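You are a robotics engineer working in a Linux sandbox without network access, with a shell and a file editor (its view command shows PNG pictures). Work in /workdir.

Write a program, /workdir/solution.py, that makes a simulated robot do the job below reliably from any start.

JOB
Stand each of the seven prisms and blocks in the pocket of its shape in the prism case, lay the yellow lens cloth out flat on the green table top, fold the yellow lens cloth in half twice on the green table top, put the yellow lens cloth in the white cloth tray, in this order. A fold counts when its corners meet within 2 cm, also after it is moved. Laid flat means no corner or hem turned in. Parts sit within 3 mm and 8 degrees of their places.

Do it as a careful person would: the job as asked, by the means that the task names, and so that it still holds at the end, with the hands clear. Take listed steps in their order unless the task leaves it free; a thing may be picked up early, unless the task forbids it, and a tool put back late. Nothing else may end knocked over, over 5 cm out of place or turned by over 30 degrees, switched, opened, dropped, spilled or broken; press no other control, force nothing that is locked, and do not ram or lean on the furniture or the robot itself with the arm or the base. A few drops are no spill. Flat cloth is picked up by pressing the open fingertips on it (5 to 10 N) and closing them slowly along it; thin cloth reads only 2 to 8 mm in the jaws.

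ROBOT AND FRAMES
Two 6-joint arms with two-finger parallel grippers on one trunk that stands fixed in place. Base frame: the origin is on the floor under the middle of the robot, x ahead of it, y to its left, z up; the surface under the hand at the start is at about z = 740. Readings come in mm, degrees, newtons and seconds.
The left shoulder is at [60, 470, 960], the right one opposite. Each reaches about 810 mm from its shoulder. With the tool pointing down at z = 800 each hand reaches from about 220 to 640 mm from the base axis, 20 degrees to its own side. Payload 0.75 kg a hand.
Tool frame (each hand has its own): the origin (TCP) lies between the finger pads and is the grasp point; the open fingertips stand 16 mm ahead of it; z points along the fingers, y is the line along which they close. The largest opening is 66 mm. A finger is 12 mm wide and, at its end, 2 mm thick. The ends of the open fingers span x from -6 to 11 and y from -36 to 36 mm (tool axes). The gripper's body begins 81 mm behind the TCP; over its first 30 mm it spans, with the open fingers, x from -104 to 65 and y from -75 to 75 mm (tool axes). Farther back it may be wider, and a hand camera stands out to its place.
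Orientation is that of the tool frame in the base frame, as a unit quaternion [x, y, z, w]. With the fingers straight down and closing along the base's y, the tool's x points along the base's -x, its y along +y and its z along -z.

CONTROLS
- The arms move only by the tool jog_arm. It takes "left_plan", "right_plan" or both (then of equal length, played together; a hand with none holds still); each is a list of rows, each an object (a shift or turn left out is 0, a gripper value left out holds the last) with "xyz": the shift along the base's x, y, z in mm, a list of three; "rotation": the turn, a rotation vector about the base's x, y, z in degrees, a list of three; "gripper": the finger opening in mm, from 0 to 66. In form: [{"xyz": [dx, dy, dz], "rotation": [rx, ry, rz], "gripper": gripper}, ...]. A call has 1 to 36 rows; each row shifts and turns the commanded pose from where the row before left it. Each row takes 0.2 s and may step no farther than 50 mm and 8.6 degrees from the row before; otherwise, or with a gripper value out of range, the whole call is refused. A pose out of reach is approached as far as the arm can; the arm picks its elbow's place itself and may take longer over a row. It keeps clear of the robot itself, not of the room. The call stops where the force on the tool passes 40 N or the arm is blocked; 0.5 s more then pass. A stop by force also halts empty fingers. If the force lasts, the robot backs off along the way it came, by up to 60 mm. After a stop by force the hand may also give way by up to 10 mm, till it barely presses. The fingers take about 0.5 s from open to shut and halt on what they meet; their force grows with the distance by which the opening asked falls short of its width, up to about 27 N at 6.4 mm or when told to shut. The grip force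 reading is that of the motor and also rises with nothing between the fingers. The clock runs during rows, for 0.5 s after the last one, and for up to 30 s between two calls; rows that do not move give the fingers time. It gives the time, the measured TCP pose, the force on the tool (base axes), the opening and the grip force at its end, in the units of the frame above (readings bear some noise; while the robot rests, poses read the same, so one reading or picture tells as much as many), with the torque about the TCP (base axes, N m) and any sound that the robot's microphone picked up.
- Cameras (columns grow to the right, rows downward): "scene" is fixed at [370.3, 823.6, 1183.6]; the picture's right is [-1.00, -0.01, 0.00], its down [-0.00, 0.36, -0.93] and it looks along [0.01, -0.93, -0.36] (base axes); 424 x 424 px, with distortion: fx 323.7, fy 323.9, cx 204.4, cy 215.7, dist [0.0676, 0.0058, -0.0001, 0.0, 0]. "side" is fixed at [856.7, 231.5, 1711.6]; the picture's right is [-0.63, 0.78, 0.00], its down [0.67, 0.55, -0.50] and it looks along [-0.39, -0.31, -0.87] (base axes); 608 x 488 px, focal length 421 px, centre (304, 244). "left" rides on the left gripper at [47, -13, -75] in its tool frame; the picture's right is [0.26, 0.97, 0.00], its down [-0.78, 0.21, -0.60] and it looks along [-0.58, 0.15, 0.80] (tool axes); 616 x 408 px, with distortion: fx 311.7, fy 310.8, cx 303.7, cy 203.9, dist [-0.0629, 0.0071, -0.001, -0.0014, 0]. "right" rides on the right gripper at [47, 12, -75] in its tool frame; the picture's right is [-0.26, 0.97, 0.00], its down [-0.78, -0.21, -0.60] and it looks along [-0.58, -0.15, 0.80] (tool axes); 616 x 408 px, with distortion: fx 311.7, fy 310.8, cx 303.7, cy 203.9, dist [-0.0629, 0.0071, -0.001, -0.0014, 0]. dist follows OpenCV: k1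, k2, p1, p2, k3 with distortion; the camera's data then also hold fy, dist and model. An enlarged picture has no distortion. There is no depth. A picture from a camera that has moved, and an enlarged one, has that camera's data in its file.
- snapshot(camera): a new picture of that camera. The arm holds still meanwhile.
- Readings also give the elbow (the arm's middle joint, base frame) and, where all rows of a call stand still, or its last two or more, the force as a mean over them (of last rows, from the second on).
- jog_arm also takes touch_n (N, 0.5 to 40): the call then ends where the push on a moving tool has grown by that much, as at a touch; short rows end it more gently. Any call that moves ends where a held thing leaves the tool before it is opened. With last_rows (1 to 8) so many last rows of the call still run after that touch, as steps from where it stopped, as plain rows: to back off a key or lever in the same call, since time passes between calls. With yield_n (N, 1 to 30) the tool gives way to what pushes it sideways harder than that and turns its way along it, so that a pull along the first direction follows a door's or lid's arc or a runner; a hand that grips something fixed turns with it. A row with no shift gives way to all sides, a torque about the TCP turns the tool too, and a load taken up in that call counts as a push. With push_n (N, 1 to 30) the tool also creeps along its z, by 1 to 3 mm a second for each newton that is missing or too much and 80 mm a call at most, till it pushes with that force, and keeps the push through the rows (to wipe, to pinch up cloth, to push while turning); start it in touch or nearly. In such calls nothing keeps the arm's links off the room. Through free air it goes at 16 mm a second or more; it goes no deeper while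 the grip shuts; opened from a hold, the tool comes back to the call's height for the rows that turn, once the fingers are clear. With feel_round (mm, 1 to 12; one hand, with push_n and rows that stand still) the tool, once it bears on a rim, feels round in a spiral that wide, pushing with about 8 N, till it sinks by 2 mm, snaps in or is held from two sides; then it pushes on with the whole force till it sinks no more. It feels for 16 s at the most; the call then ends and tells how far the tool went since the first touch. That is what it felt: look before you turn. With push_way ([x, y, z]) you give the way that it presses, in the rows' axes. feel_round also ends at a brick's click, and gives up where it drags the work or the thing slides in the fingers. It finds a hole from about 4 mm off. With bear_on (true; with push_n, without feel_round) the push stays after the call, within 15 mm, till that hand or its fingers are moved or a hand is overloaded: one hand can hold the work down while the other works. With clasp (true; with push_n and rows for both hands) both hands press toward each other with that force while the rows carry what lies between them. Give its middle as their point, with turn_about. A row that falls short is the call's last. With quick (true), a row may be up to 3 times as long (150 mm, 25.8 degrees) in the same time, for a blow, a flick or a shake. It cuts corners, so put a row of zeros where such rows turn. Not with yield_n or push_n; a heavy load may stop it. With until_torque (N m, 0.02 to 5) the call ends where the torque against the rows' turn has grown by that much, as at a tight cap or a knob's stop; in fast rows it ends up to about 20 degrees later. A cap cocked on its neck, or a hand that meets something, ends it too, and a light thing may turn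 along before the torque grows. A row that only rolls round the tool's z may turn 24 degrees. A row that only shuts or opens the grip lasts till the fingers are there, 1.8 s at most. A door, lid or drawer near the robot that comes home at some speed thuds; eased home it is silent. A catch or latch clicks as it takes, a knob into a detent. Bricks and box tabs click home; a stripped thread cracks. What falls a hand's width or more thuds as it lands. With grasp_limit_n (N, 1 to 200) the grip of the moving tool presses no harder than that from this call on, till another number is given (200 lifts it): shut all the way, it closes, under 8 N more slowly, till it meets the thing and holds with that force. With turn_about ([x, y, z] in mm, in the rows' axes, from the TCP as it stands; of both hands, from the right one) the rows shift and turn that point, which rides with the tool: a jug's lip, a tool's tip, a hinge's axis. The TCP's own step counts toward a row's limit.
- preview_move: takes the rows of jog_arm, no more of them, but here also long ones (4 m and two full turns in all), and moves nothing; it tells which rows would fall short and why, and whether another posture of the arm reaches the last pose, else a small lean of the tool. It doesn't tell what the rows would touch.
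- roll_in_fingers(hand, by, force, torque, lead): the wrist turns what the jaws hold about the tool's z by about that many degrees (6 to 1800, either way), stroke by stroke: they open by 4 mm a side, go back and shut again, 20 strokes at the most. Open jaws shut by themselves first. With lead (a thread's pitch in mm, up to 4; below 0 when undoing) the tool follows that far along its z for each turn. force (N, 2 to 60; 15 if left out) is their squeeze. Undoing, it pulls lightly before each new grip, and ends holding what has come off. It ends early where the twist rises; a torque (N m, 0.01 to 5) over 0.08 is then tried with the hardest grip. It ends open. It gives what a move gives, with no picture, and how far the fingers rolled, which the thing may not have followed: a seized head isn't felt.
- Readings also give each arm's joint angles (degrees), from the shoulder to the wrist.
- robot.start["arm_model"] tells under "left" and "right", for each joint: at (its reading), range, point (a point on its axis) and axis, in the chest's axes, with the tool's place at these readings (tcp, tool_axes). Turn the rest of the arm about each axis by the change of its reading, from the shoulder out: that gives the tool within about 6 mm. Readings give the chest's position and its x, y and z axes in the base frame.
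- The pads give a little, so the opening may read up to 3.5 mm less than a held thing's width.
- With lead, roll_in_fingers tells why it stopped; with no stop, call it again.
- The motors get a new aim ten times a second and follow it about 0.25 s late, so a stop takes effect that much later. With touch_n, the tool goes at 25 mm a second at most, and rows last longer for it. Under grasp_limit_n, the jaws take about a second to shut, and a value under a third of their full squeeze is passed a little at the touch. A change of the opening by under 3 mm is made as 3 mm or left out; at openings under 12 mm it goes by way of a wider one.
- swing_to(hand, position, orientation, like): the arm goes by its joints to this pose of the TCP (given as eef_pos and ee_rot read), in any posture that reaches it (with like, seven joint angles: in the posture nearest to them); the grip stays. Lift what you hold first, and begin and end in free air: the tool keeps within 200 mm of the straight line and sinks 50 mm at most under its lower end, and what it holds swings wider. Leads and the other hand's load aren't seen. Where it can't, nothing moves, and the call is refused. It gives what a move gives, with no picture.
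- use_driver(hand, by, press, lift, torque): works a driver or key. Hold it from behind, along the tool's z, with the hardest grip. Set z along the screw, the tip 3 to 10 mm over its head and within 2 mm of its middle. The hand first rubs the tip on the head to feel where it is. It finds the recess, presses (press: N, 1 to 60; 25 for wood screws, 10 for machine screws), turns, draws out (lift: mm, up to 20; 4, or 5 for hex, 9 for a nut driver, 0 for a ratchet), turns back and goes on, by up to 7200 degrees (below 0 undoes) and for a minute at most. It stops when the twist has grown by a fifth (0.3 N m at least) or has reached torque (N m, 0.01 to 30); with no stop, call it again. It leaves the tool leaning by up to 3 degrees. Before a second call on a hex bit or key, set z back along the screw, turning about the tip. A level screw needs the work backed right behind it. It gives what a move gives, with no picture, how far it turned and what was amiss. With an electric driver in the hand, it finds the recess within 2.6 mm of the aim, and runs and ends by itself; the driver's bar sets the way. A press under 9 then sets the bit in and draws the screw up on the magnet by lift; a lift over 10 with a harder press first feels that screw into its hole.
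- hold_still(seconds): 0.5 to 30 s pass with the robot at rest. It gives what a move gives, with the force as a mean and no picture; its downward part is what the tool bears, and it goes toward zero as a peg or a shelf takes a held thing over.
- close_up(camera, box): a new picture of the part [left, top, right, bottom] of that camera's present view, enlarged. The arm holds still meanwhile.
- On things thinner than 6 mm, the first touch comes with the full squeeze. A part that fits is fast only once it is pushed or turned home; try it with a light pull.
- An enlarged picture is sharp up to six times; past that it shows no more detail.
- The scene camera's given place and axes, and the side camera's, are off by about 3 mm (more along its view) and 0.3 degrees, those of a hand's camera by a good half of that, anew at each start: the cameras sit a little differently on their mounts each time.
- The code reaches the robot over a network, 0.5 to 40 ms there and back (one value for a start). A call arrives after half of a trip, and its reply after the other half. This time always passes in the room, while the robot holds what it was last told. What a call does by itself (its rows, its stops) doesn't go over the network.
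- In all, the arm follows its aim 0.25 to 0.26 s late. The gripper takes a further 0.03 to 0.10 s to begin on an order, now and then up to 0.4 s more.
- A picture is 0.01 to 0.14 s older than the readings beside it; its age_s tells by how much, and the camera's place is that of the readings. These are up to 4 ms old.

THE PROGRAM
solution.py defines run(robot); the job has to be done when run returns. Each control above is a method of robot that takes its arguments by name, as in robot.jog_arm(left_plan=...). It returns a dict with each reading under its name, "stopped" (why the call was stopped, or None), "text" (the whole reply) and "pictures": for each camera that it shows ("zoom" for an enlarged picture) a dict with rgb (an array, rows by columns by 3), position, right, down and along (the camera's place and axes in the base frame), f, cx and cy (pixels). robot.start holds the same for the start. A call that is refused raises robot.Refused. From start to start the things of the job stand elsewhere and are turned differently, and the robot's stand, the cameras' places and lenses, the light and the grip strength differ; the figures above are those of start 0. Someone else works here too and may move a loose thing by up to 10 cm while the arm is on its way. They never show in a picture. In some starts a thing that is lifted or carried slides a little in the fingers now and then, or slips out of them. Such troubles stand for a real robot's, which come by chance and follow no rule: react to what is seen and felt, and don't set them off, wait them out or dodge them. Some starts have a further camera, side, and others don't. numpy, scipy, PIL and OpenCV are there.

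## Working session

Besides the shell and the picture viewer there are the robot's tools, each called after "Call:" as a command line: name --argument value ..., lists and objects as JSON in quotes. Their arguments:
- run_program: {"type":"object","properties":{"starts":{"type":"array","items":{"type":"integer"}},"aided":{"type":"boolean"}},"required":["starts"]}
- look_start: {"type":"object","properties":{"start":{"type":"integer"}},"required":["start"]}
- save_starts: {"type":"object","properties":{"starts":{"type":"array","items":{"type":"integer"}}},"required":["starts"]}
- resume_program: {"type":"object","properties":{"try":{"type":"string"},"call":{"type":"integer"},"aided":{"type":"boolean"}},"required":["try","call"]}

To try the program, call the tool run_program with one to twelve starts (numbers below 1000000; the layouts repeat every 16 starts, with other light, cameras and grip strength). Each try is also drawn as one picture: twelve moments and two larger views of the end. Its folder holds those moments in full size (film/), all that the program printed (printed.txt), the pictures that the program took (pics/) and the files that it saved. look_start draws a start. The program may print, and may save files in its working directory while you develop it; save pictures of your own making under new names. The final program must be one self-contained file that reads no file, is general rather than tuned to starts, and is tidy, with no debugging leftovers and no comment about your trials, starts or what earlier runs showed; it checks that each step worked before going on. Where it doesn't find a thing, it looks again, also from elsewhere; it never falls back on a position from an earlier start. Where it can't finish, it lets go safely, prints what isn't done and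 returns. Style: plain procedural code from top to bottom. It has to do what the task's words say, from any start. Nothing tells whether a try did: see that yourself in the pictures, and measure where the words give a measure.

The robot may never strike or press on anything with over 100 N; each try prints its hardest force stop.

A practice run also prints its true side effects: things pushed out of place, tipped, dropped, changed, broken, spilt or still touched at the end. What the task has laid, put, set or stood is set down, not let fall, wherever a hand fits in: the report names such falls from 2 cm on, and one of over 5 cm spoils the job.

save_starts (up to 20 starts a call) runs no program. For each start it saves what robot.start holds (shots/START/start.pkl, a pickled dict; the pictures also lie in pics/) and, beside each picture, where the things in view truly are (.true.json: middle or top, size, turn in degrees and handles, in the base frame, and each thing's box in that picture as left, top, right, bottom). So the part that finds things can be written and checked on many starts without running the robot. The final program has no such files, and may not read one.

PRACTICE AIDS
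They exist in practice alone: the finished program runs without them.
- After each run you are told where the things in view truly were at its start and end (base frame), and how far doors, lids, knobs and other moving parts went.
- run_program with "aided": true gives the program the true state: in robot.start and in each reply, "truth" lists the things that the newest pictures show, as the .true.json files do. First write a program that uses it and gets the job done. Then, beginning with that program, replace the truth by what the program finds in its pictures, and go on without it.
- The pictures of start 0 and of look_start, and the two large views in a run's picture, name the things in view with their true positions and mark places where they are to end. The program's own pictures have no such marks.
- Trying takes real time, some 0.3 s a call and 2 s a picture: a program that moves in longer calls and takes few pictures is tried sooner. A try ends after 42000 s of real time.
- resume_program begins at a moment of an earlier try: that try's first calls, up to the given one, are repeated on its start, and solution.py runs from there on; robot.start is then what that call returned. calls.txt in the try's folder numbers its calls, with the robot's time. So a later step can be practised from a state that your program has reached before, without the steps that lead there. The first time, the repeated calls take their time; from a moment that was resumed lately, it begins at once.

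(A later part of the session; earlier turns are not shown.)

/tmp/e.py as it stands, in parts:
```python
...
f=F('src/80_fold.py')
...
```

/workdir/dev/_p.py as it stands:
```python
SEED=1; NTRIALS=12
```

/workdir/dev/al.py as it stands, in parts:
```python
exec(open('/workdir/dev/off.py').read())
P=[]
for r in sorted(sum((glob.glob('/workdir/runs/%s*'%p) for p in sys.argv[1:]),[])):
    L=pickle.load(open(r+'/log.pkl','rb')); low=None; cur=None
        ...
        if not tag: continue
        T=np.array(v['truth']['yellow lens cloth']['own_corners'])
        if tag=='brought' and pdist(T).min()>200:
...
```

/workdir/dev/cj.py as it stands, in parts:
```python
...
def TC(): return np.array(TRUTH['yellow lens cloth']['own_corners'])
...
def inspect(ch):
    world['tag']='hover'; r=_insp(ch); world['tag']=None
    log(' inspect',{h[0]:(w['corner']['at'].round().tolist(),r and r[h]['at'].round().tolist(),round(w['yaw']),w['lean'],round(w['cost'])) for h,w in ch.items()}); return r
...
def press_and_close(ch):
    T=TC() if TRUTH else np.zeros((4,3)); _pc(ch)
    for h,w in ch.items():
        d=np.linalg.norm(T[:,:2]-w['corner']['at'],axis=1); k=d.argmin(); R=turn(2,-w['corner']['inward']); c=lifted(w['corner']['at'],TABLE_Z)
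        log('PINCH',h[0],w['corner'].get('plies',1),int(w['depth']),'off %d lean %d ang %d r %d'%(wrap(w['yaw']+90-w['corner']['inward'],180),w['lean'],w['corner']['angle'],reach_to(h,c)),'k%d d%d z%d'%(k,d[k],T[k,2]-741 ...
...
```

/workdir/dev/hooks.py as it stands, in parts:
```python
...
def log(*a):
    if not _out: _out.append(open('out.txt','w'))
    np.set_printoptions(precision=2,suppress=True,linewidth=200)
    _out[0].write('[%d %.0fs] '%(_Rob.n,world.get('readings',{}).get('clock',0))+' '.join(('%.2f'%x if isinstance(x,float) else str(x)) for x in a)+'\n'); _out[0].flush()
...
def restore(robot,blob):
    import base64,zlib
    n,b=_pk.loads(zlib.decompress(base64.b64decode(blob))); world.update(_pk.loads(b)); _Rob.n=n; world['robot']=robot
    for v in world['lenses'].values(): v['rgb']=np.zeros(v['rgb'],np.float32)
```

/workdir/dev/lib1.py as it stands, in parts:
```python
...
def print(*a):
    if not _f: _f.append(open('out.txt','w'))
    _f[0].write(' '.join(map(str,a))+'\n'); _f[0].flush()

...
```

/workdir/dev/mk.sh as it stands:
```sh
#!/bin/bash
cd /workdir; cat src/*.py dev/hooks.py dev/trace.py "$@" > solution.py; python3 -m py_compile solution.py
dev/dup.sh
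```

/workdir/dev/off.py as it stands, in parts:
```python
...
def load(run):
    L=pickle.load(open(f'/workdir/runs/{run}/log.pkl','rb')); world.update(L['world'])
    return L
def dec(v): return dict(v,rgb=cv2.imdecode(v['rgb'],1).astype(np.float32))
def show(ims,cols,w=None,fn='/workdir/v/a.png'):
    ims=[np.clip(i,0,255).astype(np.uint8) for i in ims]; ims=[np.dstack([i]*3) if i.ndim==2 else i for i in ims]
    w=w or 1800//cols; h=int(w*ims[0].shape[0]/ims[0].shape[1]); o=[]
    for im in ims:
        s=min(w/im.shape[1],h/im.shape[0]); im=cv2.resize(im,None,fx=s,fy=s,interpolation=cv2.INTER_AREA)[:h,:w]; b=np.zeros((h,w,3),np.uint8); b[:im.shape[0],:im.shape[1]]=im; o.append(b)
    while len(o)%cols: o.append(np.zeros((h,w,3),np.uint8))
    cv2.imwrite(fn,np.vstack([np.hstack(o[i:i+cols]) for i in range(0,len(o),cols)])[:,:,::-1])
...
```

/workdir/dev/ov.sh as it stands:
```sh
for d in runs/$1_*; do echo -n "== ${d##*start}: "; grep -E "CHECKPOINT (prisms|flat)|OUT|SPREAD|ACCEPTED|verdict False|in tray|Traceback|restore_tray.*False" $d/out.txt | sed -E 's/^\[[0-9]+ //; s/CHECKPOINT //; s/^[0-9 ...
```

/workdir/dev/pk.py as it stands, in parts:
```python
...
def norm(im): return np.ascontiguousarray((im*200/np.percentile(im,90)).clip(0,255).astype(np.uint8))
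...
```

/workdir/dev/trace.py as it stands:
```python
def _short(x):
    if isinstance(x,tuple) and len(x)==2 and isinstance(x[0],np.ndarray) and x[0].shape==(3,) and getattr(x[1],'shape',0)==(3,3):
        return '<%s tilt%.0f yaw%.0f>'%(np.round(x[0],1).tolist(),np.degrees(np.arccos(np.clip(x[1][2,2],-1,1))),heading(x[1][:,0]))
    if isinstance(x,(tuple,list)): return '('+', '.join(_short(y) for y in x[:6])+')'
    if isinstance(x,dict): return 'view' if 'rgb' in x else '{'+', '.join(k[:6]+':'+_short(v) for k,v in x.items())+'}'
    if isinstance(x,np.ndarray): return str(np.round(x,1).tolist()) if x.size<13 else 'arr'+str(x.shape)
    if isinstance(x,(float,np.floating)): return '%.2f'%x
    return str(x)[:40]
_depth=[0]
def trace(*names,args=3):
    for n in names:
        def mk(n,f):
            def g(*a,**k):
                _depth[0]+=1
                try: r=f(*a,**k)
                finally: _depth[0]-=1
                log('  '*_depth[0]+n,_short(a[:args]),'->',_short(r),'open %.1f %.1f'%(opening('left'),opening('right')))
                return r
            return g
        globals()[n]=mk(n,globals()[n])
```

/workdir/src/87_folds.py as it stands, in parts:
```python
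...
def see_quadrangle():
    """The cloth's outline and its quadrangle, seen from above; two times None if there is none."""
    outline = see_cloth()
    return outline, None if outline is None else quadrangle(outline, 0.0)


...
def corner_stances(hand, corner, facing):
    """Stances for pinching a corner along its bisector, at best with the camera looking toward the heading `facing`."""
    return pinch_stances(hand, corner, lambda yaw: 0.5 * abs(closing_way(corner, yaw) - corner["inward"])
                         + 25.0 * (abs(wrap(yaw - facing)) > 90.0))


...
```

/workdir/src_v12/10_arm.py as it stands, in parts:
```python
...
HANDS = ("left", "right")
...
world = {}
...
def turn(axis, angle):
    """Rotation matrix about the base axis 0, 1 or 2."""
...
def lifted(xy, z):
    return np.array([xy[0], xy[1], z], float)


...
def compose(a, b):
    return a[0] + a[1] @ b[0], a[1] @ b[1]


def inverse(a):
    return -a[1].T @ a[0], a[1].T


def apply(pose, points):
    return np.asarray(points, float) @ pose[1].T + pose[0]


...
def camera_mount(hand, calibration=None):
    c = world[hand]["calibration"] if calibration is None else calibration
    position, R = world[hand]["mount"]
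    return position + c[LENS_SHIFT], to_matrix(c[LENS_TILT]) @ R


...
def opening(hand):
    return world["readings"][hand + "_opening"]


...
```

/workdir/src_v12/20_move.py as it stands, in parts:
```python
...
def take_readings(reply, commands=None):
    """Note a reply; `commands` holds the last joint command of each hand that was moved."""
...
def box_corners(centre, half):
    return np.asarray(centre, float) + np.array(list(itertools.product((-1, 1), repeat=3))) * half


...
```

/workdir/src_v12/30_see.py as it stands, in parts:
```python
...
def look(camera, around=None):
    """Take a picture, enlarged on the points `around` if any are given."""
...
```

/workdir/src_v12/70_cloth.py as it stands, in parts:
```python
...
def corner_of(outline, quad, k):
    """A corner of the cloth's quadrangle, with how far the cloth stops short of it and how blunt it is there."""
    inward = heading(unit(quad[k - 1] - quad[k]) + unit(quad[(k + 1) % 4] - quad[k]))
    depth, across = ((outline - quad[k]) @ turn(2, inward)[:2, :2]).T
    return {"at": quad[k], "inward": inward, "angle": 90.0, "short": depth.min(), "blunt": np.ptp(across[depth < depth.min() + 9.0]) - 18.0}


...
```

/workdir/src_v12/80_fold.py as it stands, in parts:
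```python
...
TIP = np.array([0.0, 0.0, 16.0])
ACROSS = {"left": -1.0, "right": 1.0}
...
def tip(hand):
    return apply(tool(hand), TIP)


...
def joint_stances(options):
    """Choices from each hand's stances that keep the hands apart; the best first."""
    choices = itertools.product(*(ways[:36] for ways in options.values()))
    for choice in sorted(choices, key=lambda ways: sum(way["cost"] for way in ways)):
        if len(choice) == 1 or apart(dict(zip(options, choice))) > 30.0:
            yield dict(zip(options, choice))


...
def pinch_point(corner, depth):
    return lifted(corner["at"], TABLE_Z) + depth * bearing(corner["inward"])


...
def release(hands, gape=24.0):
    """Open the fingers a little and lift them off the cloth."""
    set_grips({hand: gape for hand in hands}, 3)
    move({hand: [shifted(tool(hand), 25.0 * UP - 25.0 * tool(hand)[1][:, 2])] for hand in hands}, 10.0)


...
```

```bash
cd /workdir && cat > dev/f2.py <<'E'
# second folds: true corner positions (base frame, relative to L1 before the fold) at each picture
exec(open('/workdir/dev/off.py').read())
for r in sorted(sum((glob.glob('/workdir/runs/%s*'%p) for p in sys.argv[1:]),[])):
    L=pickle.load(open(r+'/log.pkl','rb')); lines=open(r+'/out.txt').read().split('\n'); low=None
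    N=lambda l:int(l[1:].split()[0]); TT=lambda v:np.array(v['truth']['yellow lens cloth']['own_corners'])
    for i,l in enumerate(lines):
        if 'REL let go  |l |r' in l:
            n=N(l); b=[v for v in L['views'] if v.get('result')=='brought' and v['n']<n]; T=TT([v for v in b if pdist(TT(v)).min()>200][-1])
            o=np.argsort(-T[:,0]); f=sorted(o[:2],key=lambda k:-T[k,1]); nn=sorted(o[2:],key=lambda k:-T[k,1]); low=[f[0],nn[0],nn[1],f[1]]
            T0=TT(b[-1])[low]; aim=[v for v in L['views'] if v['n']<n][-1]; after=[v for v in L['views'] if v['n']>n][:3]
            fm=lambda X:' '.join('%+3d,%+3d'%tuple(x[:2].round()) for x in X)
            a=[x for x in lines[i-6:i] if 'aim right' in x][-1]; p=[x for x in lines[:i] if 'PINCH r' in x][-1]
            print('%3s'%r.split('t')[-1],'near',fm([T0[2]-T0[3]]),'op',p.split('open')[1].split('touch')[0].strip(),'L1@aim',fm([TT(aim)[low[0]]-T0[0]]),'%-16s'%a.split('right')[1].replace(' ',''),'L1@go',fm([TT(after[0])[low[0]]-T0[0]]),*['| '+fm(TT(v)[low[1:]]-TT(v)[low[0]])+' z%2d'%(TT(v)[:,2].max()-740) for v in after])
E
python3 dev/f2.py 114 115
```

```text
102 near  -1, +2 op 2.60 L1@aim  -6, -3 [-10.-5.]True    L1@go  +8, +8 |  -5, +5  -8,+15 -26,+26 z15 |  -5, +5  -5,+14 -10,+15 z16 |  -5, +1  +1, +9  -2, +2 z 9
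108 near  -1, +1 op 2.30 L1@aim  +1, +1 [-4.-5.]True     L1@go +14,+10 |  +3, +5  +4, +2 -14,+10 z 7 |  +4, +6  +4, +2  -8, +2 z 6 |  +4, +3  +4, +0  -5, -2 z 8
 99 near  +5, +2 op 2.00 L1@aim  -4, -1 [-10.-4.]True    L1@go +18,+23 |  +7, +5  +3, +7  -1, +8 z 9 |  +7, +5  +4, +7  +0, +6 z 8 |  +9, +4  +7, +6  +4, +1 z 7
113 near  -1, -4 op 2.20 L1@aim  -1, -1 [3.-2.]True      L1@go  -1, -3 |  -1, -4  +5, +3 -12,+34 z15 |  +0, -6  +7, -2  -4,+29 z15 |  +0, -3  +6, -2  +4,+18 z14
114 near  +0, +4 op 2.20 L1@aim  +0, +2 [-1.-6.]True     L1@go  +9, +2 |  +1, +7 +14, +8 -11,+20 z20 |  +1, +7 +19,+11  +2, +7 z15 |  +3, +6 +19,+12 +10, +4 z 2
114 near  +2, +1 op 2.10 L1@aim  +0, +2 [-5.-1.]True     L1@go  +5, +4 |  -1, -1  +8, +5  -4,+13 z17 |  +0, -1  +9, +4  +3, +7 z15 |  +0, -1  +9, +5  +4, +5 z15
115 near  +6, +6 op 2.20 L1@aim  +2, +0 [-2.0.]True      L1@go  +8,+24 |  +4, +3 +15, +8  -4,+17 z19 |  +5, +3 +18, +2  +0,+12 z14 |  +7, +2 +16, +1  +4, +4 z22
115 near  +7, +1 op 2.20 L1@aim  +0, +0 [-0.-4.]True     L1@go +16, +7 |  +6, +1  +4, +0  +5, +3 z 7 |  +6, +1  +5, -1  +6, +1 z 4 |  +5, +2  +3, +2  +5, +1 z 7
116 near +13, +8 op 2.00 L1@aim  +4, +2 [-3.1.]True      L1@go +10,+17 |  +7, +4  +1,+20 -19,+22 z18 |  +9, +3  +6,+19  -3,+15 z21 |  +8, +4 +10,+17  +2, +7 z21
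116 near  +8,-13 op 2.00 L1@aim  +1, +0 [-1.0.]True      L1@go +12, +5 |  +5, +6  -2,+11  -7,+27 z17 |  +5, +6  +2, +7  -3,+17 z14 |  +6, +5  +5, +5  +0, +9 z12
117 near  +3, -9 op 2.00 L1@aim  +6, +1 [3.-4.]True      L1@go +12,+11 |  +2, +6  -1, +8  +3,+29 z29 |  +4, +5 +15, -3  +9,+15 z11 |  +1, +6  +4, -2 +14, +4 z20
117 near  +4, -4 op 2.00 L1@aim  +0, +4 [-4.2.]True      L1@go  +4, +3 |  +0, -1  +9, +6 +10, +6 z 4 |  +1, -1 +10, +5 +12, +4 z 4 |  +1, -1  +9, +7  +9, -1 z 4
119 near  +5, -3 op 2.50 L1@aim  +3, +3 [1.3.]True       L1@go +12, +9 |  +5, +5  -2, -7 -12,+17 z20 |  +5, +4  +2, -7  -8, +0 z15 |  +6, +5  +0, -5  -7, -2 z15
121 near  -3, -1 op 2.00 L1@aim  -4, -1 [-5.-2.]True     L1@go  +4, +7 |  -2, -1  -2,-10 -13, -4 z 6 |  -2, +0  -2, -9  -9, -7 z 4 |  -2, -1  -2, -9  -7,-10 z 9
121 near  +3, -3 op 2.50 L1@aim  +1, +0 [-1.-5.]True     L1@go +14,+13 |  +9, +5  +7, +9 -12,+27 z18 | +10, +4 +12, +1  +9, +9 z16 | +11, +4 +11, +3  +9, +9 z20
121 near  +2, -2 op 2.20 L1@aim  -1, +0 [-2.-5.]True     L1@go  +8,+15 |  +4, +5  +0, +0  -6,+10 z 7 |  +4, +5  +0, +0  -4, +2 z 6 |  +3, +6  +0, +0  -3, -1 z 7
122 near  +5, -1 op 2.10 L1@aim  +8, +7 [2.3.]True       L1@go +13,+13 |  +1, +7  +8,+17 -14,+11 z20 |  +1, +6  +9,+15  +0, +7 z17 |  +2, +3 +11, +5  +6, +3 z13
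122 near  +2, +2 op 1.90 L1@aim  +0, +3 [-2.2.]True      L1@go  +9,+18 |  +1, +4  +4, +9 -27,+19 z17 |  +1, +3  +8, +8  -1, +7 z19 |  +1, +2  +7, +7  +3, +4 z20
125 near  -4, +2 op 2.80 L1@aim  -1, -1 [-1.-5.]True     L1@go  -2, +6 |  +4, +2  +3,+11 -14, +8 z17 |  +5, +2 +14, +7  +1, -2 z21 |  +4, +2 +15, -1  +5, -6 z18
126 near -16,-12 op 2.50 L1@aim  -4, +0 [-2.-0.]True     L1@go  +2,+11 |  +0, +5 +13,+11 -15,+25 z12 |  +1, +4 +15,+10  +0,+13 z21 |  +1, +4 +16, +8 +12, +4 z 9
127 near  +8, -6 op 2.40 L1@aim  +0, +0 [-1.-4.]True     L1@go  +9, +0 |  +4,+11 +11,-10  -4, +6 z21 |  +5,+10 +16,-10  +9, +0 z 9 |  +3,+11 +17, -8 +14, -2 z 6
```

```bash
cd /workdir; grep -l -i "overhang\|edge" dev/e*.py | tr '\n' ' '; for f in dev/e[5-8][0-9].py; do echo "$f: $(head -1 $f | cut -c1-140)"; done
```

```text
dev/e82.py dev/e50.py: def classic(q, side, shares, plies, roll=40., top=90., low=12., ahead=0., cams=('scene',)):
dev/e51.py: def main(robot):
dev/e52.py: def main(robot):
dev/e53.py: def trial(q, side, share, drop, force, gape=50., depth=14.):
dev/e54.py: def main(robot):
dev/e55.py: def main(robot):
dev/e56.py: def main(robot):
dev/e57.py: def main(robot):
dev/e58.py: def main(robot):
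dev/e59.py: def main(robot):
dev/e60.py: def main(robot):
dev/e61.py: def main(robot):
dev/e62.py: def main(robot):
dev/e63.py: def main(robot):
dev/e64.py: def ramp(point, inward, pitch, gape):
dev/e65.py: def main(robot):
dev/e66.py: _meas=measures
dev/e67.py: def corner_of(quad,k):
dev/e68.py: def trial(quad,share,depth,pitch,arch,push=3.):
dev/e69.py: def main(robot):
dev/e70.py: def main(robot):
dev/e71.py: def main(robot):
dev/e72.py: def main(robot):
dev/e73.py: def main(robot):
dev/e74.py: def main(robot):
dev/e75.py: def main(robot):
dev/e76.py: def main(robot):
dev/e77.py: def main(robot):
dev/e78.py: def intool(tag,h,ks):
dev/e80.py: def trials():
dev/e81.py: _sc2=see_cloth
dev/e82.py: _sc2=see_cloth
dev/e83.py: PROBE[0]=False
dev/e84.py: trace('pick','set_down','approach',args=1)
dev/e85.py: # tipping test first, then cloth cycles
dev/e86.py: # the real job, with logs; then further cycles while time is left
dev/e87.py: LIMIT=1500; TIME_ALLOWED=LIMIT-150
```

```bash
cd /workdir && cat > dev/f3.py <<'E'
# where the pinched tips are in the jaws (at aim time), their height before the pinch, and after letting go
exec(open('/workdir/dev/off.py').read())
out=[]
for r in sorted(sum((glob.glob('/workdir/runs/%s*'%p) for p in sys.argv[1:]),[])):
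    L=load(r.split('/')[-1]); lines=open(r+'/out.txt').read().split('\n')
    N=lambda l:int(l[1:].split()[0]); TT=lambda v:np.array(v['truth']['yellow lens cloth']['own_corners'])
    for i,l in enumerate(lines):
        if 'REL let go' in l:
            two='|l |r' in l; n=N(l); aims=[v for v in L['views'] if v['n']<n][-2:]; after=[v for v in L['views'] if v['n']>n]
            for h,v in zip(HANDS,aims):
                if two and h=='left': continue
                p=[x for x in lines[:i] if 'PINCH '+h[0] in x][-1]; b=[w for w in L['views'] if w['n']<N(p)][-1]
                tl=compose(v['pose'],inverse(camera_mount(h))); X=apply(inverse(tl),TT(v))-TIP; ks=[k for k in range(4) if np.linalg.norm(X[k])<45]
                ks.sort(key=lambda k:TT(b)[k,2]); fin=[w for w in after if w.get('result') in('fold2','strip')]
                out.append(('%d %3s %s %-62s'%(1+two,r.split('t')[-1],h[0],' '.join(p.split('PINCH')[1].split()[2:7])+' '+p.split('open')[1].replace('  ',' ').replace('[ ','[')))+' '.join('| z%2d jaw %+3d %+3d %+3d go z%2d end z%2d'%(TT(b)[k,2]-741,*X[k].round(),TT(after[0])[k,2]-741,TT(fin[0])[k,2]-741 if fin else -9) for k in ks))
print('\n'.join(sorted(out)))
E
python3 dev/f3.py 114 115
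```

```text
1  97 l 9 off -15 lean 15  1.50 touch [25. -7.] pin [30. -8.]         | z 8 jaw  -5  -6  +2 go z10 end z 1
1  97 r 9 off 15 lean 15  1.70 touch [26. 8.] pin [29. 7.]            | z10 jaw  +5  +3 -11 go z 9 end z 3
1  99 l 9 off 0 lean 15  1.70 touch [28. -3.] pin [31. -4.]           | z 2 jaw  -2  +2 -14 go z 9 end z 2
1  99 r 9 off 0 lean 15  1.70 touch [26. 3.] pin [31. 3.]             | z 0 jaw  +0  -2  -1 go z14 end z 9
1 100 l 9 off 0 lean 15  1.50 touch [28. -4.] pin [33. -5.]           | z 2 jaw  +2  +3 -18 go z11 end z 1
1 100 r 9 off 0 lean 15  1.50 touch [27. 3.] pin [24. 3.]             | z 0 jaw  -2  -4  +3 go z 9 end z10
1 101 l 9 off -14 lean 15  1.70 touch [26. -8.] pin [31. -9.]         | z 0 jaw  +3  +7  +2 go z21 end z 7
1 101 r 9 off 0 lean 15  1.70 touch [27. 2.] pin [31. 0.]             | z 0 jaw  -1  -8  -1 go z 8 end z17
1 102 l 9 off -15 lean 15  1.80 touch [24. -7.] pin [22. -7.]         | z 8 jaw  +9  +3 -16 go z 2 end z 0
1 102 r 9 off 15 lean 15  1.60 touch [25. 6.] pin [29. 6.]            | z 0 jaw  +1  -2  +1 go z 1 end z 1
1 103 l 9 off 0 lean 15  1.60 touch [25. -4.] pin [26. -5.]           | z 1 jaw  +8  -4  +2 go z17 end z 0
1 103 r 9 off 0 lean 15  1.60 touch [27. 2.] pin [31. 2.]             | z 0 jaw  -1  +7  +2 go z15 end z11
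1 104 l 9 off -14 lean 0  1.60 touch [25. -4.] pin [24. -3.]          | z 0 jaw  +5  -2  +0 go z13 end z 1
1 104 l 9 off -15 lean 0  1.80 touch [25. -4.] pin [31. -3.]          | z 0 jaw  +1  -1 -21 go z10 end z 3
1 104 r 9 off 0 lean 15  1.80 touch [24. 3.] pin [22. 3.]             | z 1 jaw  -8  +2 -10 go z10 end z 1
1 104 r 9 off 15 lean 15  1.60 touch [25. 7.] pin [31. 5.]            | z 0 jaw  +2  +2  +1 go z19 end z 7
1 105 l 9 off -15 lean 15  1.40 touch [25. -7.] pin [32. -6.]         | z 5 jaw  +2  +0 -16 go z 3 end z 1
1 105 r 9 off 0 lean 15  1.40 touch [28. 3.] pin [30. 4.]             | z 0 jaw  +1  +0  -6 go z13 end z 4
1 106 l 9 off 0 lean 15  1.70 touch [27. -3.] pin [32. -3.]           | z 0 jaw  +6  -4  +5 go z15 end z 9
1 106 r 9 off 0 lean 15  1.90 touch [26. 3.] pin [29. 3.]             | z 0 jaw -10  -3  +7 go z17 end z10
1 107 l 9 off 0 lean 15  1.50 touch [24. -2.] pin [24. -2.]           | z 0 jaw  +5  -1  -9 go z 4 end z 4
1 107 r 9 off 0 lean 15  1.90 touch [27. 3.] pin [23. 5.]             | z 3 jaw  -4  -2  -3 go z12 end z 4
1 108 l 9 off -15 lean 15  1.80 touch [28. -7.] pin [29. -7.]         | z 0 jaw  -3  -5  +4 go z16 end z11
1 108 l 9 off 0 lean 15  1.60 touch [27. -2.] pin [32. -3.]           | z 8 jaw  -7  -4 -11 go z 2 end z 3
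1 108 r 9 off 0 lean 15  1.60 touch [25. 3.] pin [25. 4.]             | z 8 jaw  +9  +5 -20 go z10 end z 0
1 108 r 9 off 0 lean 15  1.60 touch [28. 3.] pin [33. 5.]             | z 6 jaw  +5  +5  -3 go z 3 end z 6
1 109 l 9 off -15 lean 15  1.60 touch [25. -7.] pin [23. -6.]         | z 0 jaw  -6  +2 -15 go z 0 end z 0
1 109 l 9 off 0 lean 15  2.10 touch [26. -3.] pin [30. -4.]           | z10 jaw  -1  +2 -12 go z12 end z 2
1 109 r 14 off 0 lean 15  1.60 touch [35. 3.] pin [38. 3.]            | z 8 jaw  +0  -3 -26 go z 3 end z 3
1 109 r 9 off 0 lean 15  1.60 touch [24. 2.] pin [24. 3.]             | z 5 jaw  +6  -1 -23 go z 0 end z 0
1 112 l 9 off 0 lean 15  1.60 touch [27. -3.] pin [31. -6.]           | z 7 jaw  -5  -2 -10 go z 1 end z 0
1 112 l 9 off 0 lean 30  1.80 touch [25. -5.] pin [29. -9.]           | z 3 jaw  -2  -1  +0 go z10 end z 6
1 112 r 9 off 0 lean 30  1.70 touch [28. 4.] pin [28. 2.]             | z 2 jaw  +8  -2  -2 go z 9 end z 7
1 112 r 9 off 0 lean 30  1.80 touch [27. 3.] pin [28. 1.]             | z 3 jaw +11  -1  -1 go z14 end z 6
1 113 l 9 off -15 lean 15  1.80 touch [27. -6.] pin [30. -5.]         | z 8 jaw  -1  -2 -11 go z11 end z 1
1 113 l 9 off 0 lean 15  1.80 touch [26. -2.] pin [25. -2.]           | z 0 jaw  +5  -3  +2 go z17 end z13
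1 113 r 9 off 0 lean 15  1.80 touch [26. 2.] pin [24. 3.]             | z 2 jaw  -1  +2  +8 go z 9 end z 5
1 113 r 9 off 0 lean 15  2.00 touch [27. 3.] pin [32. 3.]             | z 0 jaw  -5  +3  +6 go z 5 end z 6
1 114 l 9 off 0 lean 15  1.60 touch [25. -3.] pin [26. -7.]           | z 5 jaw  +1  -5  -6 go z 2 end z 4
1 114 l 9 off 0 lean 30  1.70 touch [27. -5.] pin [30. -9.]           | z 0 jaw  +6  -5  +4 go z14 end z 9
1 114 r 9 off 0 lean 15  1.60 touch [26. 2.] pin [28. 1.]             | z 0 jaw  +4  +3  +3 go z17 end z14
1 114 r 9 off 0 lean 15  1.80 touch [26. 2.] pin [28. 3.]             | z 0 jaw  +2  +2  -1 go z15 end z 9
1 115 l 9 off -15 lean 15  1.60 touch [25. -7.] pin [28. -6.]         | z 0 jaw  +2  +1  +5 go z15 end z 7
1 115 l 9 off 0 lean 15  1.60 touch [26. -3.] pin [25. -4.]           | z 2 jaw  -6  +2  -5 go z15 end z10
1 115 r 9 off 0 lean 15  1.60 touch [27. 1.] pin [23. 2.]             | z 0 jaw  -1  -1  +0 go z16 end z 0
1 115 r 9 off 0 lean 15  1.90 touch [27. 1.] pin [31. 2.]             | z 0 jaw  -3  -1  -2 go z13 end z13
1 116 l 9 off -15 lean 15  1.70 touch [26. -7.] pin [29. -9.]         | z 3 jaw  +7  +2  -7 go z10 end z 8
1 116 l 9 off 0 lean 15  1.70 touch [26. -3.] pin [32. -6.]           | z 0 jaw  +3  +2  -6 go z17 end z10
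1 116 r 9 off 0 lean 15  1.40 touch [25. 3.] pin [22. 3.]             | z 0 jaw  -2  -4  +3 go z 8 end z 9
1 116 r 9 off 0 lean 15  1.70 touch [26. 2.] pin [30. 3.]             | z13 jaw  -3  -5 -20 go z 0 end z 0
1 117 l 9 off -14 lean 15  1.40 touch [23. -8.] pin [23. -6.]         | z 5 jaw  +2  +8 -16 go z 6 end z 4
1 117 l 9 off 0 lean 15  1.70 touch [27. -3.] pin [31. -3.]           | z 0 jaw  +2  +7  +0 go z10 end z10
1 117 r 9 off 0 lean 15  1.70 touch [27. 3.] pin [30. 3.]             | z 0 jaw  -6  -7  +2 go z12 end z 9
1 117 r 9 off 0 lean 15  1.70 touch [27. 3.] pin [31. 4.]             | z 5 jaw -13  -9  -1 go z 0 end z 0
1 119 l 9 off -15 lean 15  1.50 touch [27. -7.] pin [29. -7.]         | z 1 jaw  +6  -3  +3 go z 5 end z 6
1 119 l 9 off 0 lean 15  1.50 touch [27. -2.] pin [31. -7.]           | z 6 jaw  +2  -4 -18 go z 6 end z-9
1 119 r 9 off 0 lean 15  1.70 touch [26. 2.] pin [22. 3.]             | z 4 jaw  +2  +6 -15 go z 5 end z-9
1 119 r 9 off 0 lean 15  1.90 touch [26. 3.] pin [29. 2.]             | z 0 jaw  +1  +7  +3 go z12 end z 8
1 121 l 9 off -15 lean 15  1.40 touch [25. -7.] pin [24. -7.]         | z 1 jaw  -3  +0 -15 go z 3 end z 1
1 121 l 9 off 0 lean 15  1.40 touch [26. -3.] pin [31. -5.]           | z 0 jaw  -2  -1  +4 go z11 end z 9
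1 121 l 9 off 0 lean 15  1.70 touch [26. -2.] pin [31. -3.]           | z 0 jaw -11  -1 -11 go z10 end z 0
1 121 r 9 off 0 lean 15  1.40 touch [26. 3.] pin [30. 4.]             | z 3 jaw  +6  +1 -19 go z 7 end z 1
1 121 r 9 off 0 lean 15  1.40 touch [27. 2.] pin [31. 4.]             | z 1 jaw  +9  +1 -14 go z12 end z 7
1 121 r 9 off 15 lean 0  1.70 touch [26. 5.] pin [30. 5.]             | z 0 jaw  +3  +0 -22 go z11 end z 8
1 122 l 9 off -15 lean 15  1.70 touch [26. -8.] pin [30. -7.]         | z 4 jaw +21  +1 -17 go z10 end z 6
1 122 l 9 off 0 lean 15  1.50 touch [27. -3.] pin [25. -2.]           | z 1 jaw  +6  -1 -15 go z10 end z 8
1 122 r 9 off 0 lean 15  1.90 touch [27. 2.] pin [31. 3.]             | z 0 jaw  -6  -2  +5 go z 8 end z 6
1 122 r 9 off 15 lean 15  1.90 touch [26. 7.] pin [27. 5.]            | z 1 jaw  -5  -1  +5 go z17 end z10
1 125 l 9 off -15 lean 15  1.70 touch [26. -7.] pin [24. -6.]         | z 0 jaw  +1  +2  +2 go z15 end z 9
1 125 l 9 off 0 lean 15  1.60 touch [24. -2.] pin [22. -5.]           | z 5 jaw  -3  +2  -8 go z 9 end z 7
1 125 l 9 off 0 lean 15  1.60 touch [26. -4.] pin [30. -6.]           | z 3 jaw  -2  +1  +3 go z31 end z 9
1 125 r 9 off 0 lean 15  1.70 touch [24. 4.] pin [23. 3.]             | z 0 jaw  +3  -2  -1 go z 4 end z 6
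1 125 r 9 off 0 lean 15  1.70 touch [27. 3.] pin [31. 3.]             | z 5 jaw  +4  -2  -9 go z10 end z 6
1 125 r 9 off 15 lean 15  1.80 touch [25. 6.] pin [31. 5.]            | z11 jaw  -3  -3 -17 go z 6 end z 0
1 126 l 9 off 0 lean 15  1.40 touch [28. -3.] pin [30. -6.]           | z 3 jaw  +0  +0  +5 go z 8 end z10
1 126 r 9 off 0 lean 15  1.80 touch [26. 2.] pin [22. 2.]             | z 0 jaw  +1  -2  +4 go z12 end z 4
1 127 l 9 off -15 lean 15  1.80 touch [25. -5.] pin [29. -10.]        | z 0 jaw  -1  +1  +3 go z 8 end z 6
1 127 r 9 off 0 lean 30  1.80 touch [27. 4.] pin [29. 1.]             | z 0 jaw  +7  -3  +1 go z19 end z12
2  99 r 13 off 0 lean 15  2.00 touch [35. 2.] pin [42. 2.]            | z 1 jaw  -2  -2  -5 go z 8 end z 6 | z 9 jaw  +4  -3 -29 go z 2 end z 1
2 102 r 13 off 0 lean 40  2.60 touch [33. 3.] pin [39. 4.]            | z 0 jaw  -1  -3  +8 go z12 end z 7 | z 1 jaw  -6  -2  +8 go z14 end z 8
2 108 r 13 off 0 lean 15  2.30 touch [32. 2.] pin [39. 4.]            | z 5 jaw  +4  +5 -10 go z 6 end z 6 | z 6 jaw  +1  +4 -24 go z 6 end z 7
2 113 r 14 off 0 lean 40  2.20 touch [40. 4.] pin [44. 3.]            | z 0 jaw  -2  +3 +15 go z10 end z13 | z 7 jaw  -3  +4 +13 go z14 end z12
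2 114 r 13 off 0 lean 15  2.10 touch [35. 2.] pin [34. 1.]            | z 1 jaw  +3  +3  -2 go z16 end z14 | z 9 jaw  -3  +2 -20 go z 7 end z 4
2 114 r 13 off 0 lean 15  2.20 touch [33. 2.] pin [40. 1.]            | z 2 jaw  +3  +3  -2 go z19 end z 0 | z14 jaw  -3  +1 -24 go z 0 end z 0
2 115 r 13 off 0 lean 15  2.20 touch [35. 2.] pin [38. 3.]            | z 6 jaw  +1  +0 -23 go z 6 end z 6 | z13 jaw  +7  -2 -28 go z 3 end z 3
2 115 r 14 off 0 lean 40  2.20 touch [35. 4.] pin [43. 4.]            | z 0 jaw  +1 +13  -4 go z15 end z21 | z 1 jaw  -7  +0  +4 go z18 end z 8
2 116 r 13 off 0 lean 15  2.00 touch [34. 3.] pin [40. 3.]            | z 0 jaw  +2  -4  +0 go z16 end z10 | z 0 jaw  -5  +9  +5 go z10 end z11
2 116 r 13 off 0 lean 40  2.00 touch [35. 3.] pin [40. 2.]            | z 0 jaw  +3  -3 +10 go z17 end z20 | z 9 jaw  -4  -4  -8 go z 5 end z 2
2 117 r 13 off 0 lean 40  2.00 touch [34. 5.] pin [39. 4.]            | z 7 jaw  -6  -8 -17 go z 1 end z 0 | z 9 jaw  -7  -7 -23 go z 1 end z 1
2 117 r 14 off 0 lean 40  2.00 touch [37. 4.] pin [43. 3.]            | z 1 jaw  +0  -8 -14 go z28 end z19 | z 4 jaw  -5  +5  +2 go z24 end z 6
2 119 r 13 off 15 lean 15  2.50 touch [33. 9.] pin [38. 10.]          | z 0 jaw +11  +6  +1 go z19 end z14 | z 8 jaw +14  +4 -26 go z 6 end z 0
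2 121 r 13 off 0 lean 15  2.00 touch [33. 2.] pin [39. 2.]            | z 5 jaw  +4  +0 -13 go z 5 end z 8 | z 7 jaw  +6  -1 -26 go z 3 end z 3
2 121 r 13 off 0 lean 15  2.20 touch [34. 2.] pin [39. 2.]            | z 8 jaw +14  -1 -22 go z 6 end z 6 | z 8 jaw  +5  +0 -12 go z 5 end z 6
2 121 r 13 off 0 lean 15  2.50 touch [34. 2.] pin [38. 2.]            | z 0 jaw  +0  +1  +3 go z17 end z19 | z 1 jaw  +3  +1  -3 go z17 end z 3
2 122 r 13 off 0 lean 30  2.10 touch [36. 3.] pin [39. 2.]            | z 0 jaw  +2  -2  +5 go z19 end z12 | z 6 jaw -16  -4 -11 go z 2 end z 0
2 122 r 13 off 0 lean 40  1.90 touch [35. 4.] pin [40. 2.]            | z 0 jaw  +2  -2  +8 go z16 end z19 | z10 jaw -21  -5  -7 go z 4 end z 0
2 125 r 14 off 0 lean 15  2.80 touch [36. 3.] pin [43. 2.]            | z 0 jaw +12  -1  -2 go z16 end z17 | z 9 jaw  +0  -1 -12 go z16 end z 8
2 126 r 13 off 0 lean 15  2.50 touch [37. 2.] pin [39. 1.]            | z 0 jaw  +5  +0  +3 go z10 end z 8 | z 4 jaw  -9  -3 -18 go z11 end z 5
2 127 r 13 off 0 lean 15  2.40 touch [34. 3.] pin [40. 0.]            | z 5 jaw  +2  -3  -8 go z20 end z 5 | z12 jaw  +7  -6 -30 go z 3 end z 0
```

```bash
cd /workdir && cat > dev/f4.py <<'E'
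# heights of the four tips (L1..L4) at each stage
exec(open('/workdir/dev/off.py').read())
for r in sorted(sum((glob.glob('/workdir/runs/%s*'%p) for p in sys.argv[1:]),[])):
    L=pickle.load(open(r+'/log.pkl','rb')); low=None; s=''; lines=open(r+'/out.txt').read().split('\n'); N=lambda l:int(l[1:].split()[0]); TT=lambda v:np.array(v['truth']['yellow lens cloth']['own_corners'])
    go=[N(l) for l in lines if 'REL let go' in l]; lay=[N(l) for l in lines if 'lay_down' in l]
    for v in L['views']:
        tag=v.get('result'); T=TT(v); Z=lambda T:' '.join('%2d'%z for z in T[low,2]-741)
        if go and v['n']>go[0]: go.pop(0); tag='go'
        if tag=='brought' and pdist(T).min()>200:
            o=np.argsort(-T[:,0]); f=sorted(o[:2],key=lambda k:-T[k,1]); n=sorted(o[2:],key=lambda k:-T[k,1]); low=[f[0],n[0],n[1],f[1]]
            m=max(x for x in lay if x<v['n']); w=[u for u in L['views'] if u['n']>m+2][0]
            s+='\n%3s '%r.split('t')[-1]+''.join(map(str,low))+' laid '+Z(TT(w))+' | flat '+Z(T)
        elif low and tag in('go','strip','fold2'): s+=' | %s %s'%(tag,Z(T))
    print(s,end='')
E
python3 dev/f4.py 114 115
```

```text
100 3012 laid  1 11  6 17 | flat  0  2  0  3 | go  1 11  9  0 | strip  0  1 10  0
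101 2103 laid  0  0  0 14 | flat  0  0  0 23 | go  0 21  8 23 | strip  0  7 17 12
102 0123 laid  5 10  0  6 | flat  0  8  0  0 | go  0  2  1  0 | strip  0  0  1  0 | go  0  1 14 12 | fold2  0  7  8  7
103 3012 laid  8  7  0  1 | flat  8  1  0  2 | go  8 17 15  3 | strip  5  0 11  1
104 3210 laid  8  0  0  9 | flat  8  0  1  0 | go  7 10 10  0 | strip  4  3  1  0
104 0123 laid  3  0  0  8 | flat  2  0  0  4 | go  2 13 19  1 | strip  0  1  7  0
105 2103 laid 18  5  0  8 | flat  0  5  0  7 | go  0  3 13  7 | strip  0  1  4  5
106 1032 laid 10  0  0  8 | flat  9  0  0  0 | go 10 15 17  0 | strip  5  9 10  0
107 3210 laid  5 11 12  3 | flat  3  0  3  0 | go  4  4 12  0 | strip  3  4  4  0
108 0123 laid 24  0 13  0 | flat  7  0  8  0 | go  6 16 10  0 | strip  4 11  0  0
108 0123 laid  8 20  8  6 | flat  0  8  6  6 | go  0  2  3  5 | strip  0  3  6  5 | go  0  3  6  6 | fold2  0  5  7  6
109 2103 laid 13  0  0  6 | flat  8  0  0 11 | go  4  0  3  9
109 0321 laid 21 11  6  0 | flat  8 10  5  0 | go  8 12  0  0 | strip  3  2  0  0
 97 1230 laid 11  9 11 10 | flat  3  8 10  3 | go  4 10  9  2 | strip  0  1  3  2
 99 1230 laid  0  2  0 15 | flat  0  2  0  5 | go  0  9 14  3 | strip  0  2  9  1 | go  0  0  2  8 | fold2  0  0  1  6
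112 2103 laid  8  8  5 11 | flat  0  3  3  7 | go  0 10 14  6 | strip  1  6  6  3
112 3012 laid  9  9  1 12 | flat  8  7  2  5 | go  0  1  9  6 | strip  0  0  7  4
113 0123 laid  3  5  0 14 | flat  0  1  0 10
113 0123 laid  3  5  0 14 | flat  0  8  0  7 | go  0 11  5  7 | strip  0  1  6  7
113 0321 laid  4  0 14  0 | flat  0  0  2  0 | go  0 17  9  0 | strip  0 13  5  0 | go  0 13 14 10 | fold2  0  8 12 13
114 0321 laid  0  6  0 18 | flat  2  5  0  8 | go  3  2 17  4 | strip  3  4 14  2 | go  1  1  0 19 | fold2  1  1  0  0
114 3210 laid  6  8  0  2 | flat  2  0  0  1 | go  2 14 15  3 | strip  1  9  9  1 | go  0  6  7 16 | fold2  0  4  4 14
115 2103 laid  5  0  3 18 | flat  0  0  0  7 | go  1 15 16  8 | strip  0  7  0  3 | go  0  5 18 15 | fold2  0  4  8 21
115 3210 laid 11  3  0 19 | flat 14  2  0  9 | go 15 15 13 10 | strip  8 10 13  6 | go  2  2  3  6 | fold2  1  1  3  6
116 3210 laid  0  0  2  2 | flat  0  0  0  0 | go  0 17  8  0 | strip  0 10  9  0 | go  0 10  5 17 | fold2  0  5  2 20
116 0123 laid 17 11 19  0 | flat  8  3 13  0 | go  6 10  0  0 | strip  4  8  0  0 | go  2  8 16 10 | fold2  1  7 10 11
117 0123 laid 12  1  9 12 | flat  4  0  5 11 | go  0 10  0 10 | strip  1 10  0  4 | go  0 10 28 24 | fold2  0  6 19  6
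117 1032 laid  8  5  0 17 | flat  6  5  0 12 | go  6  6 12 11 | strip  3  4  9  7 | go  2  3  1  1 | fold2  2  3  1  0
119 1032 laid 11  0  0  0 | flat 12  1  0  0 | go 10  5 12  0 | strip  5  6  8  0 | go  3  4  6 19 | fold2  0  0  0 14
119 2301 laid 14  9  3  0 | flat 13  6  4  0 | go 13  6  5  0
121 2103 laid 17  1  2 12 | flat  3  1  1 11 | go  1  3 12 12 | strip  0  1  7  5 | go  0  1  3  5 | fold2  0  0  3  8
121 0123 laid 12  0  3  2 | flat  5  0  3  0 | go  4 10  7  0 | strip  3  0  1  0 | go  1  0 17 17 | fold2  0  0  3 19
121 2103 laid  4  0  0 10 | flat  0  0  0  9 | go  0 11 11  9 | strip  0  9  8  8 | go  0  6  6  5 | fold2  0  6  6  6
122 3012 laid  7  0  0  5 | flat  3  1  0  0 | go  2 10  8  0 | strip  0  8  6  0 | go  0  5  2 19 | fold2  0  1  0 12
122 1230 laid  0  6 16 11 | flat  0  4  1  1 | go  0 10 17  1 | strip  0  6 10  0 | go  0  3  4 16 | fold2  0  0  0 19
125 0123 laid 19  4 14 14 | flat  0  5 11  9 | go  0  9  6  8 | strip  0  7  0  4
125 1230 laid  8  4  0  0 | flat  8  3  0  0 | go  9 31  4  0
125 1230 laid 10  0  6 12 | flat 11  0  5  0 | go 10 15 10  0 | strip  7  9  6  0 | go  5  7 16 16 | fold2  0  1  8 17
126 0123 laid 16  7  1  3 | flat  6  3  0  0 | go  6  8 12  0 | strip  5 10  4  0 | go  3  7 11 10 | fold2  1  4  5  8
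127 0321 laid  0  0  0  2 | flat  0  0  0  6 | go  0  8 19  6 | strip  0  6 12  5 | go  0  2  3 20 | fold2  0  0  0  5
```

```bash
cd /workdir && grep -l "b64encode" dev/* 2>/dev/null; cat $(grep -l "b64encode" dev/* 2>/dev/null | head -1); cat dev/e80.py | head -30; grep -h "CHECKPOINT brought1" runs/115_start{119,115,121}/out.txt
```

```text
dev/blob.py
dev/blobs.py
import sys,pickle,zlib,base64
c=pickle.load(open(f'/workdir/runs/{sys.argv[1]}/log.pkl','rb'))['ckpt'][sys.argv[2]]
open('/workdir/dev/_blob.py','w').write('BLOB=%r\n'%base64.b64encode(zlib.compress(pickle.dumps(c))).decode()); print('call',c[0])
def trials():
    import random
    random.seed(int(abs(TC().sum())))
    opts=[(42.,13.,2.0),(42.,13.,3.0),(42.,13.,4.0),(42.,13.,5.5)]; random.shuffle(opts)
    keep=list(CLOTH_PINCHES['stack'])
    for o in opts:
        outline,quad=see_quadrangle()
        if outline is None or not measures(quad,outline,145.,145.): break
        corner=dict(corner_of(outline,quad,3),plies=4); ws=corner_stances('right',corner,0.)
        if not ws: break
        step_aside(['left']); CLOTH_PINCHES['stack']=[o]*3; ch={'right':ws[0]}; log('TRIAL',o); rel('before',{'right':corner})
        if take_all_layers(ch,0):
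            c=ch['right']['corner']; p=tool('right')
            convey({'right':[shifted(p,-z*UP-28.*bearing(c['inward'])+(4+.7*ws[0]['lean'])*bearing(ws[0]['yaw'])) for z in (30.,41.)]},8.); release(['right']); rel('released',{'right':c}); tread({'right':c})
        result('trial')
    CLOTH_PINCHES['stack']=keep
def job(): return make_strip() or make_packet() or trials() or stow_packet()
def main(robot):
    prepare(robot); cloth_job(job)
[147 307s] CHECKPOINT brought1 147
[739 1507s] CHECKPOINT brought1 739
[157 302s] CHECKPOINT brought1 157
[548 1070s] CHECKPOINT brought1 548
[159 316s] CHECKPOINT brought1 159
[462 920s] CHECKPOINT brought1 462
[724 1450s] CHECKPOINT brought1 724
```

```bash
cd /workdir && python3 dev/blob.py 115_start119 cal && cat > dev/e88.py <<'E'
# flick trials on flat corners
def zs(ch,T0=None):
    T=TC(); s=''
    for h,w in ch.items():
        k=w['k']; s+=' | %s k%d '%(h[0],k)+str((turn(2,-w['corner']['inward'])@(T[k]-lifted(w['T0'][k],741))).round().astype(int).tolist())+' op %.1f'%opening(h)
    return s
def trial(ks,params,pic=False):
    outline,quad=see_quadrangle()
    cs={h:corner_of(quad,quad,k) for h,k in zip(HANDS,ks)}
    ch=next(joint_stances({h:corner_stances(h,cs[h],90.*ACROSS[h]) for h in HANDS})); T0=TC()
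    for h,w in ch.items(): w['k']=np.linalg.norm(T0[:,:2]-cs[h]['at'],axis=1).argmin(); w['T0']=T0
    print('before',zs(ch))
    for par in params:
        cs=inspect(ch)
        if cs is None: return
        for (h,w),(gape,inner,drop) in zip(ch.items(),par):
            w.update(corner=cs[h],point=pinch_point(cs[h],inner-gape/2),gape=gape,depth=inner-gape/2,drop=drop)
        press_and_close(ch); s=zs(ch)
        if pic:
            for h in HANDS: world['tag']='film:x'; look(h,box_corners(tip(h),[30,30,15]))
        tt=[round((turn(2,-w['corner']['inward'])@(w['touch']-w['T0'][w['k']]))[0]) for w in ch.values()]
        release(ch); print(par,tt,'\n   shut',s,'\n   free',zs(ch))
def main(robot):
    restore(robot,BLOB); take_readings(robot.hold_still(seconds=0.5)); world['cloth']=world['place'][0]
    for ks,params in TRIALS: trial(ks,params,True)
E
echo 'N=((32.,25.,1.),)*2; TRIALS=[((1,2),[((22.,9.,1.),(22.,13.,1.)),N]),((0,3),[((22.,9.,1.),(22.,9.,1.)),N])]' > dev/_p.py; dev/mk.sh dev/cj.py dev/_blob.py dev/e88.py dev/_p.py
```

```text
call 56
```

Call:
resume_program --try "115_start119" --call 147 --aided true

```text
start 119: the program ran to its end; ended at 375 s after 54 calls; force stops 0; side effects: optics tray was pushed out of place; picture: runs/116_start119/film.png
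truly, at the start (base frame, mm): prism case middle [563.0, 272.0, 749.0], turned 98.0 degrees; triangular prism middle [318.0, 314.0, 761.0], turned -59.0 degrees; half round block middle [296.0, 470.0, 761.0], turned -92.0 degrees; right angle prism middle [358.0, 486.0, 761.0], turned -74.0 degrees; oblong block middle [300.0, 374.0, 761.0], turned -44.0 degrees; round rod lens middle [383.0, 281.0, 761.0], turned 101.0 degrees; splitter cube middle [359.0, 429.0, 761.0], turned -64.0 degrees; trapezoid prism middle [365.0, 367.0, 761.0], turned -96.0 degrees; yellow lens cloth middle [585.0, -218.0, 763.0], its own corners [[542.0, -127.0, 741.0], [592.0, -215.0, 740.0], [654.0, -334.0, 741.0], [535.0, -246.0, 741.0]], 20% lying open; green table top top [635.0, 350.0, 740.0], turned -90.0 degrees; white cloth tray inside top [376.0, -202.0, 743.0], turned -100.0 degrees; white cloth tray middle [376.0, -202.0, 752.0], turned -100.0 degrees; black pad middle [332.0, 398.0, 743.0], turned -84.0 degrees
truly, at the end (base frame, mm): prism case middle [563.0, 272.0, 749.0], turned 98.0 degrees; triangular prism middle [318.0, 314.0, 761.0], turned -59.0 degrees; half round block middle [296.0, 470.0, 761.0], turned -92.0 degrees; right angle prism middle [358.0, 486.0, 761.0], turned -74.0 degrees; oblong block middle [300.0, 374.0, 761.0], turned -44.0 degrees; round rod lens middle [383.0, 281.0, 761.0], turned 101.0 degrees; splitter cube middle [359.0, 429.0, 761.0], turned -64.0 degrees; trapezoid prism middle [365.0, 367.0, 761.0], turned -96.0 degrees; yellow lens cloth middle [398.0, -91.0, 742.0], its own corners [[255.0, 46.0, 746.0], [525.0, 35.0, 760.0], [537.0, -234.0, 741.0], [268.0, -229.0, 741.0]], 95% lying open; green table top top [635.0, 350.0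, 740.0], turned -90.0 degrees; white cloth tray inside top [360.0, -508.0, 743.0], turned -99.0 degrees; white cloth tray middle [360.0, -508.0, 752.0], turned -99.0 degrees; black pad middle [332.0, 398.0, 743.0], turned -84.0 degrees
before  | l k0 [0, 0, 1] op 65.9 | r k3 [0, 0, 0] op 65.9
((22.0, 9.0, 1.0), (22.0, 13.0, 1.0)) [16, 21] 
   shut  | l k0 [8, -4, -1] op 0.0 | r k3 [20, 1, -1] op 1.9 
   free  | l k0 [-6, -2, 0] op 24.3 | r k3 [8, 3, 0] op 23.9
((32.0, 25.0, 1.0), (32.0, 25.0, 1.0)) [26, 38] 
   shut  | l k0 [28, -10, 2] op 1.5 | r k3 [31, 4, 5] op 1.7 
   free  | l k0 [8, -1, 6] op 24.5 | r k3 [13, 3, 0] op 24.1
before  | l k1 [0, 0, 12] op 65.5 | r k2 [0, 0, 0] op 65.9
((22.0, 9.0, 1.0), (22.0, 9.0, 1.0)) [9, 4] 
   shut  | l k1 [6, 5, 12] op 1.7 | r k2 [3, -7, -1] op 0.0 
   free  | l k1 [3, 7, 14] op 23.8 | r k2 [-7, -4, 0] op 24.3
((32.0, 25.0, 1.0), (32.0, 25.0, 1.0)) [26, 15] 
   shut  | l k1 [21, 13, 17] op 1.7 | r k2 [11, -7, -1] op 1.7 
   free  | l k1 [9, 14, 19] op 24.5 | r k2 [-7, -3, 0] op 24.3
```

```bash
cd /workdir; cat > dev/fx.py <<'E'
exec(open('/workdir/dev/off.py').read())
L=load(sys.argv[1]); show([dec(v)['rgb'] for v in L['views'] if (v.get('tag') or '').startswith('film')],int(sys.argv[2]),int(sys.argv[3]))
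E
python3 dev/fx.py 116_start119 4 400
```

```text
(no output)
```

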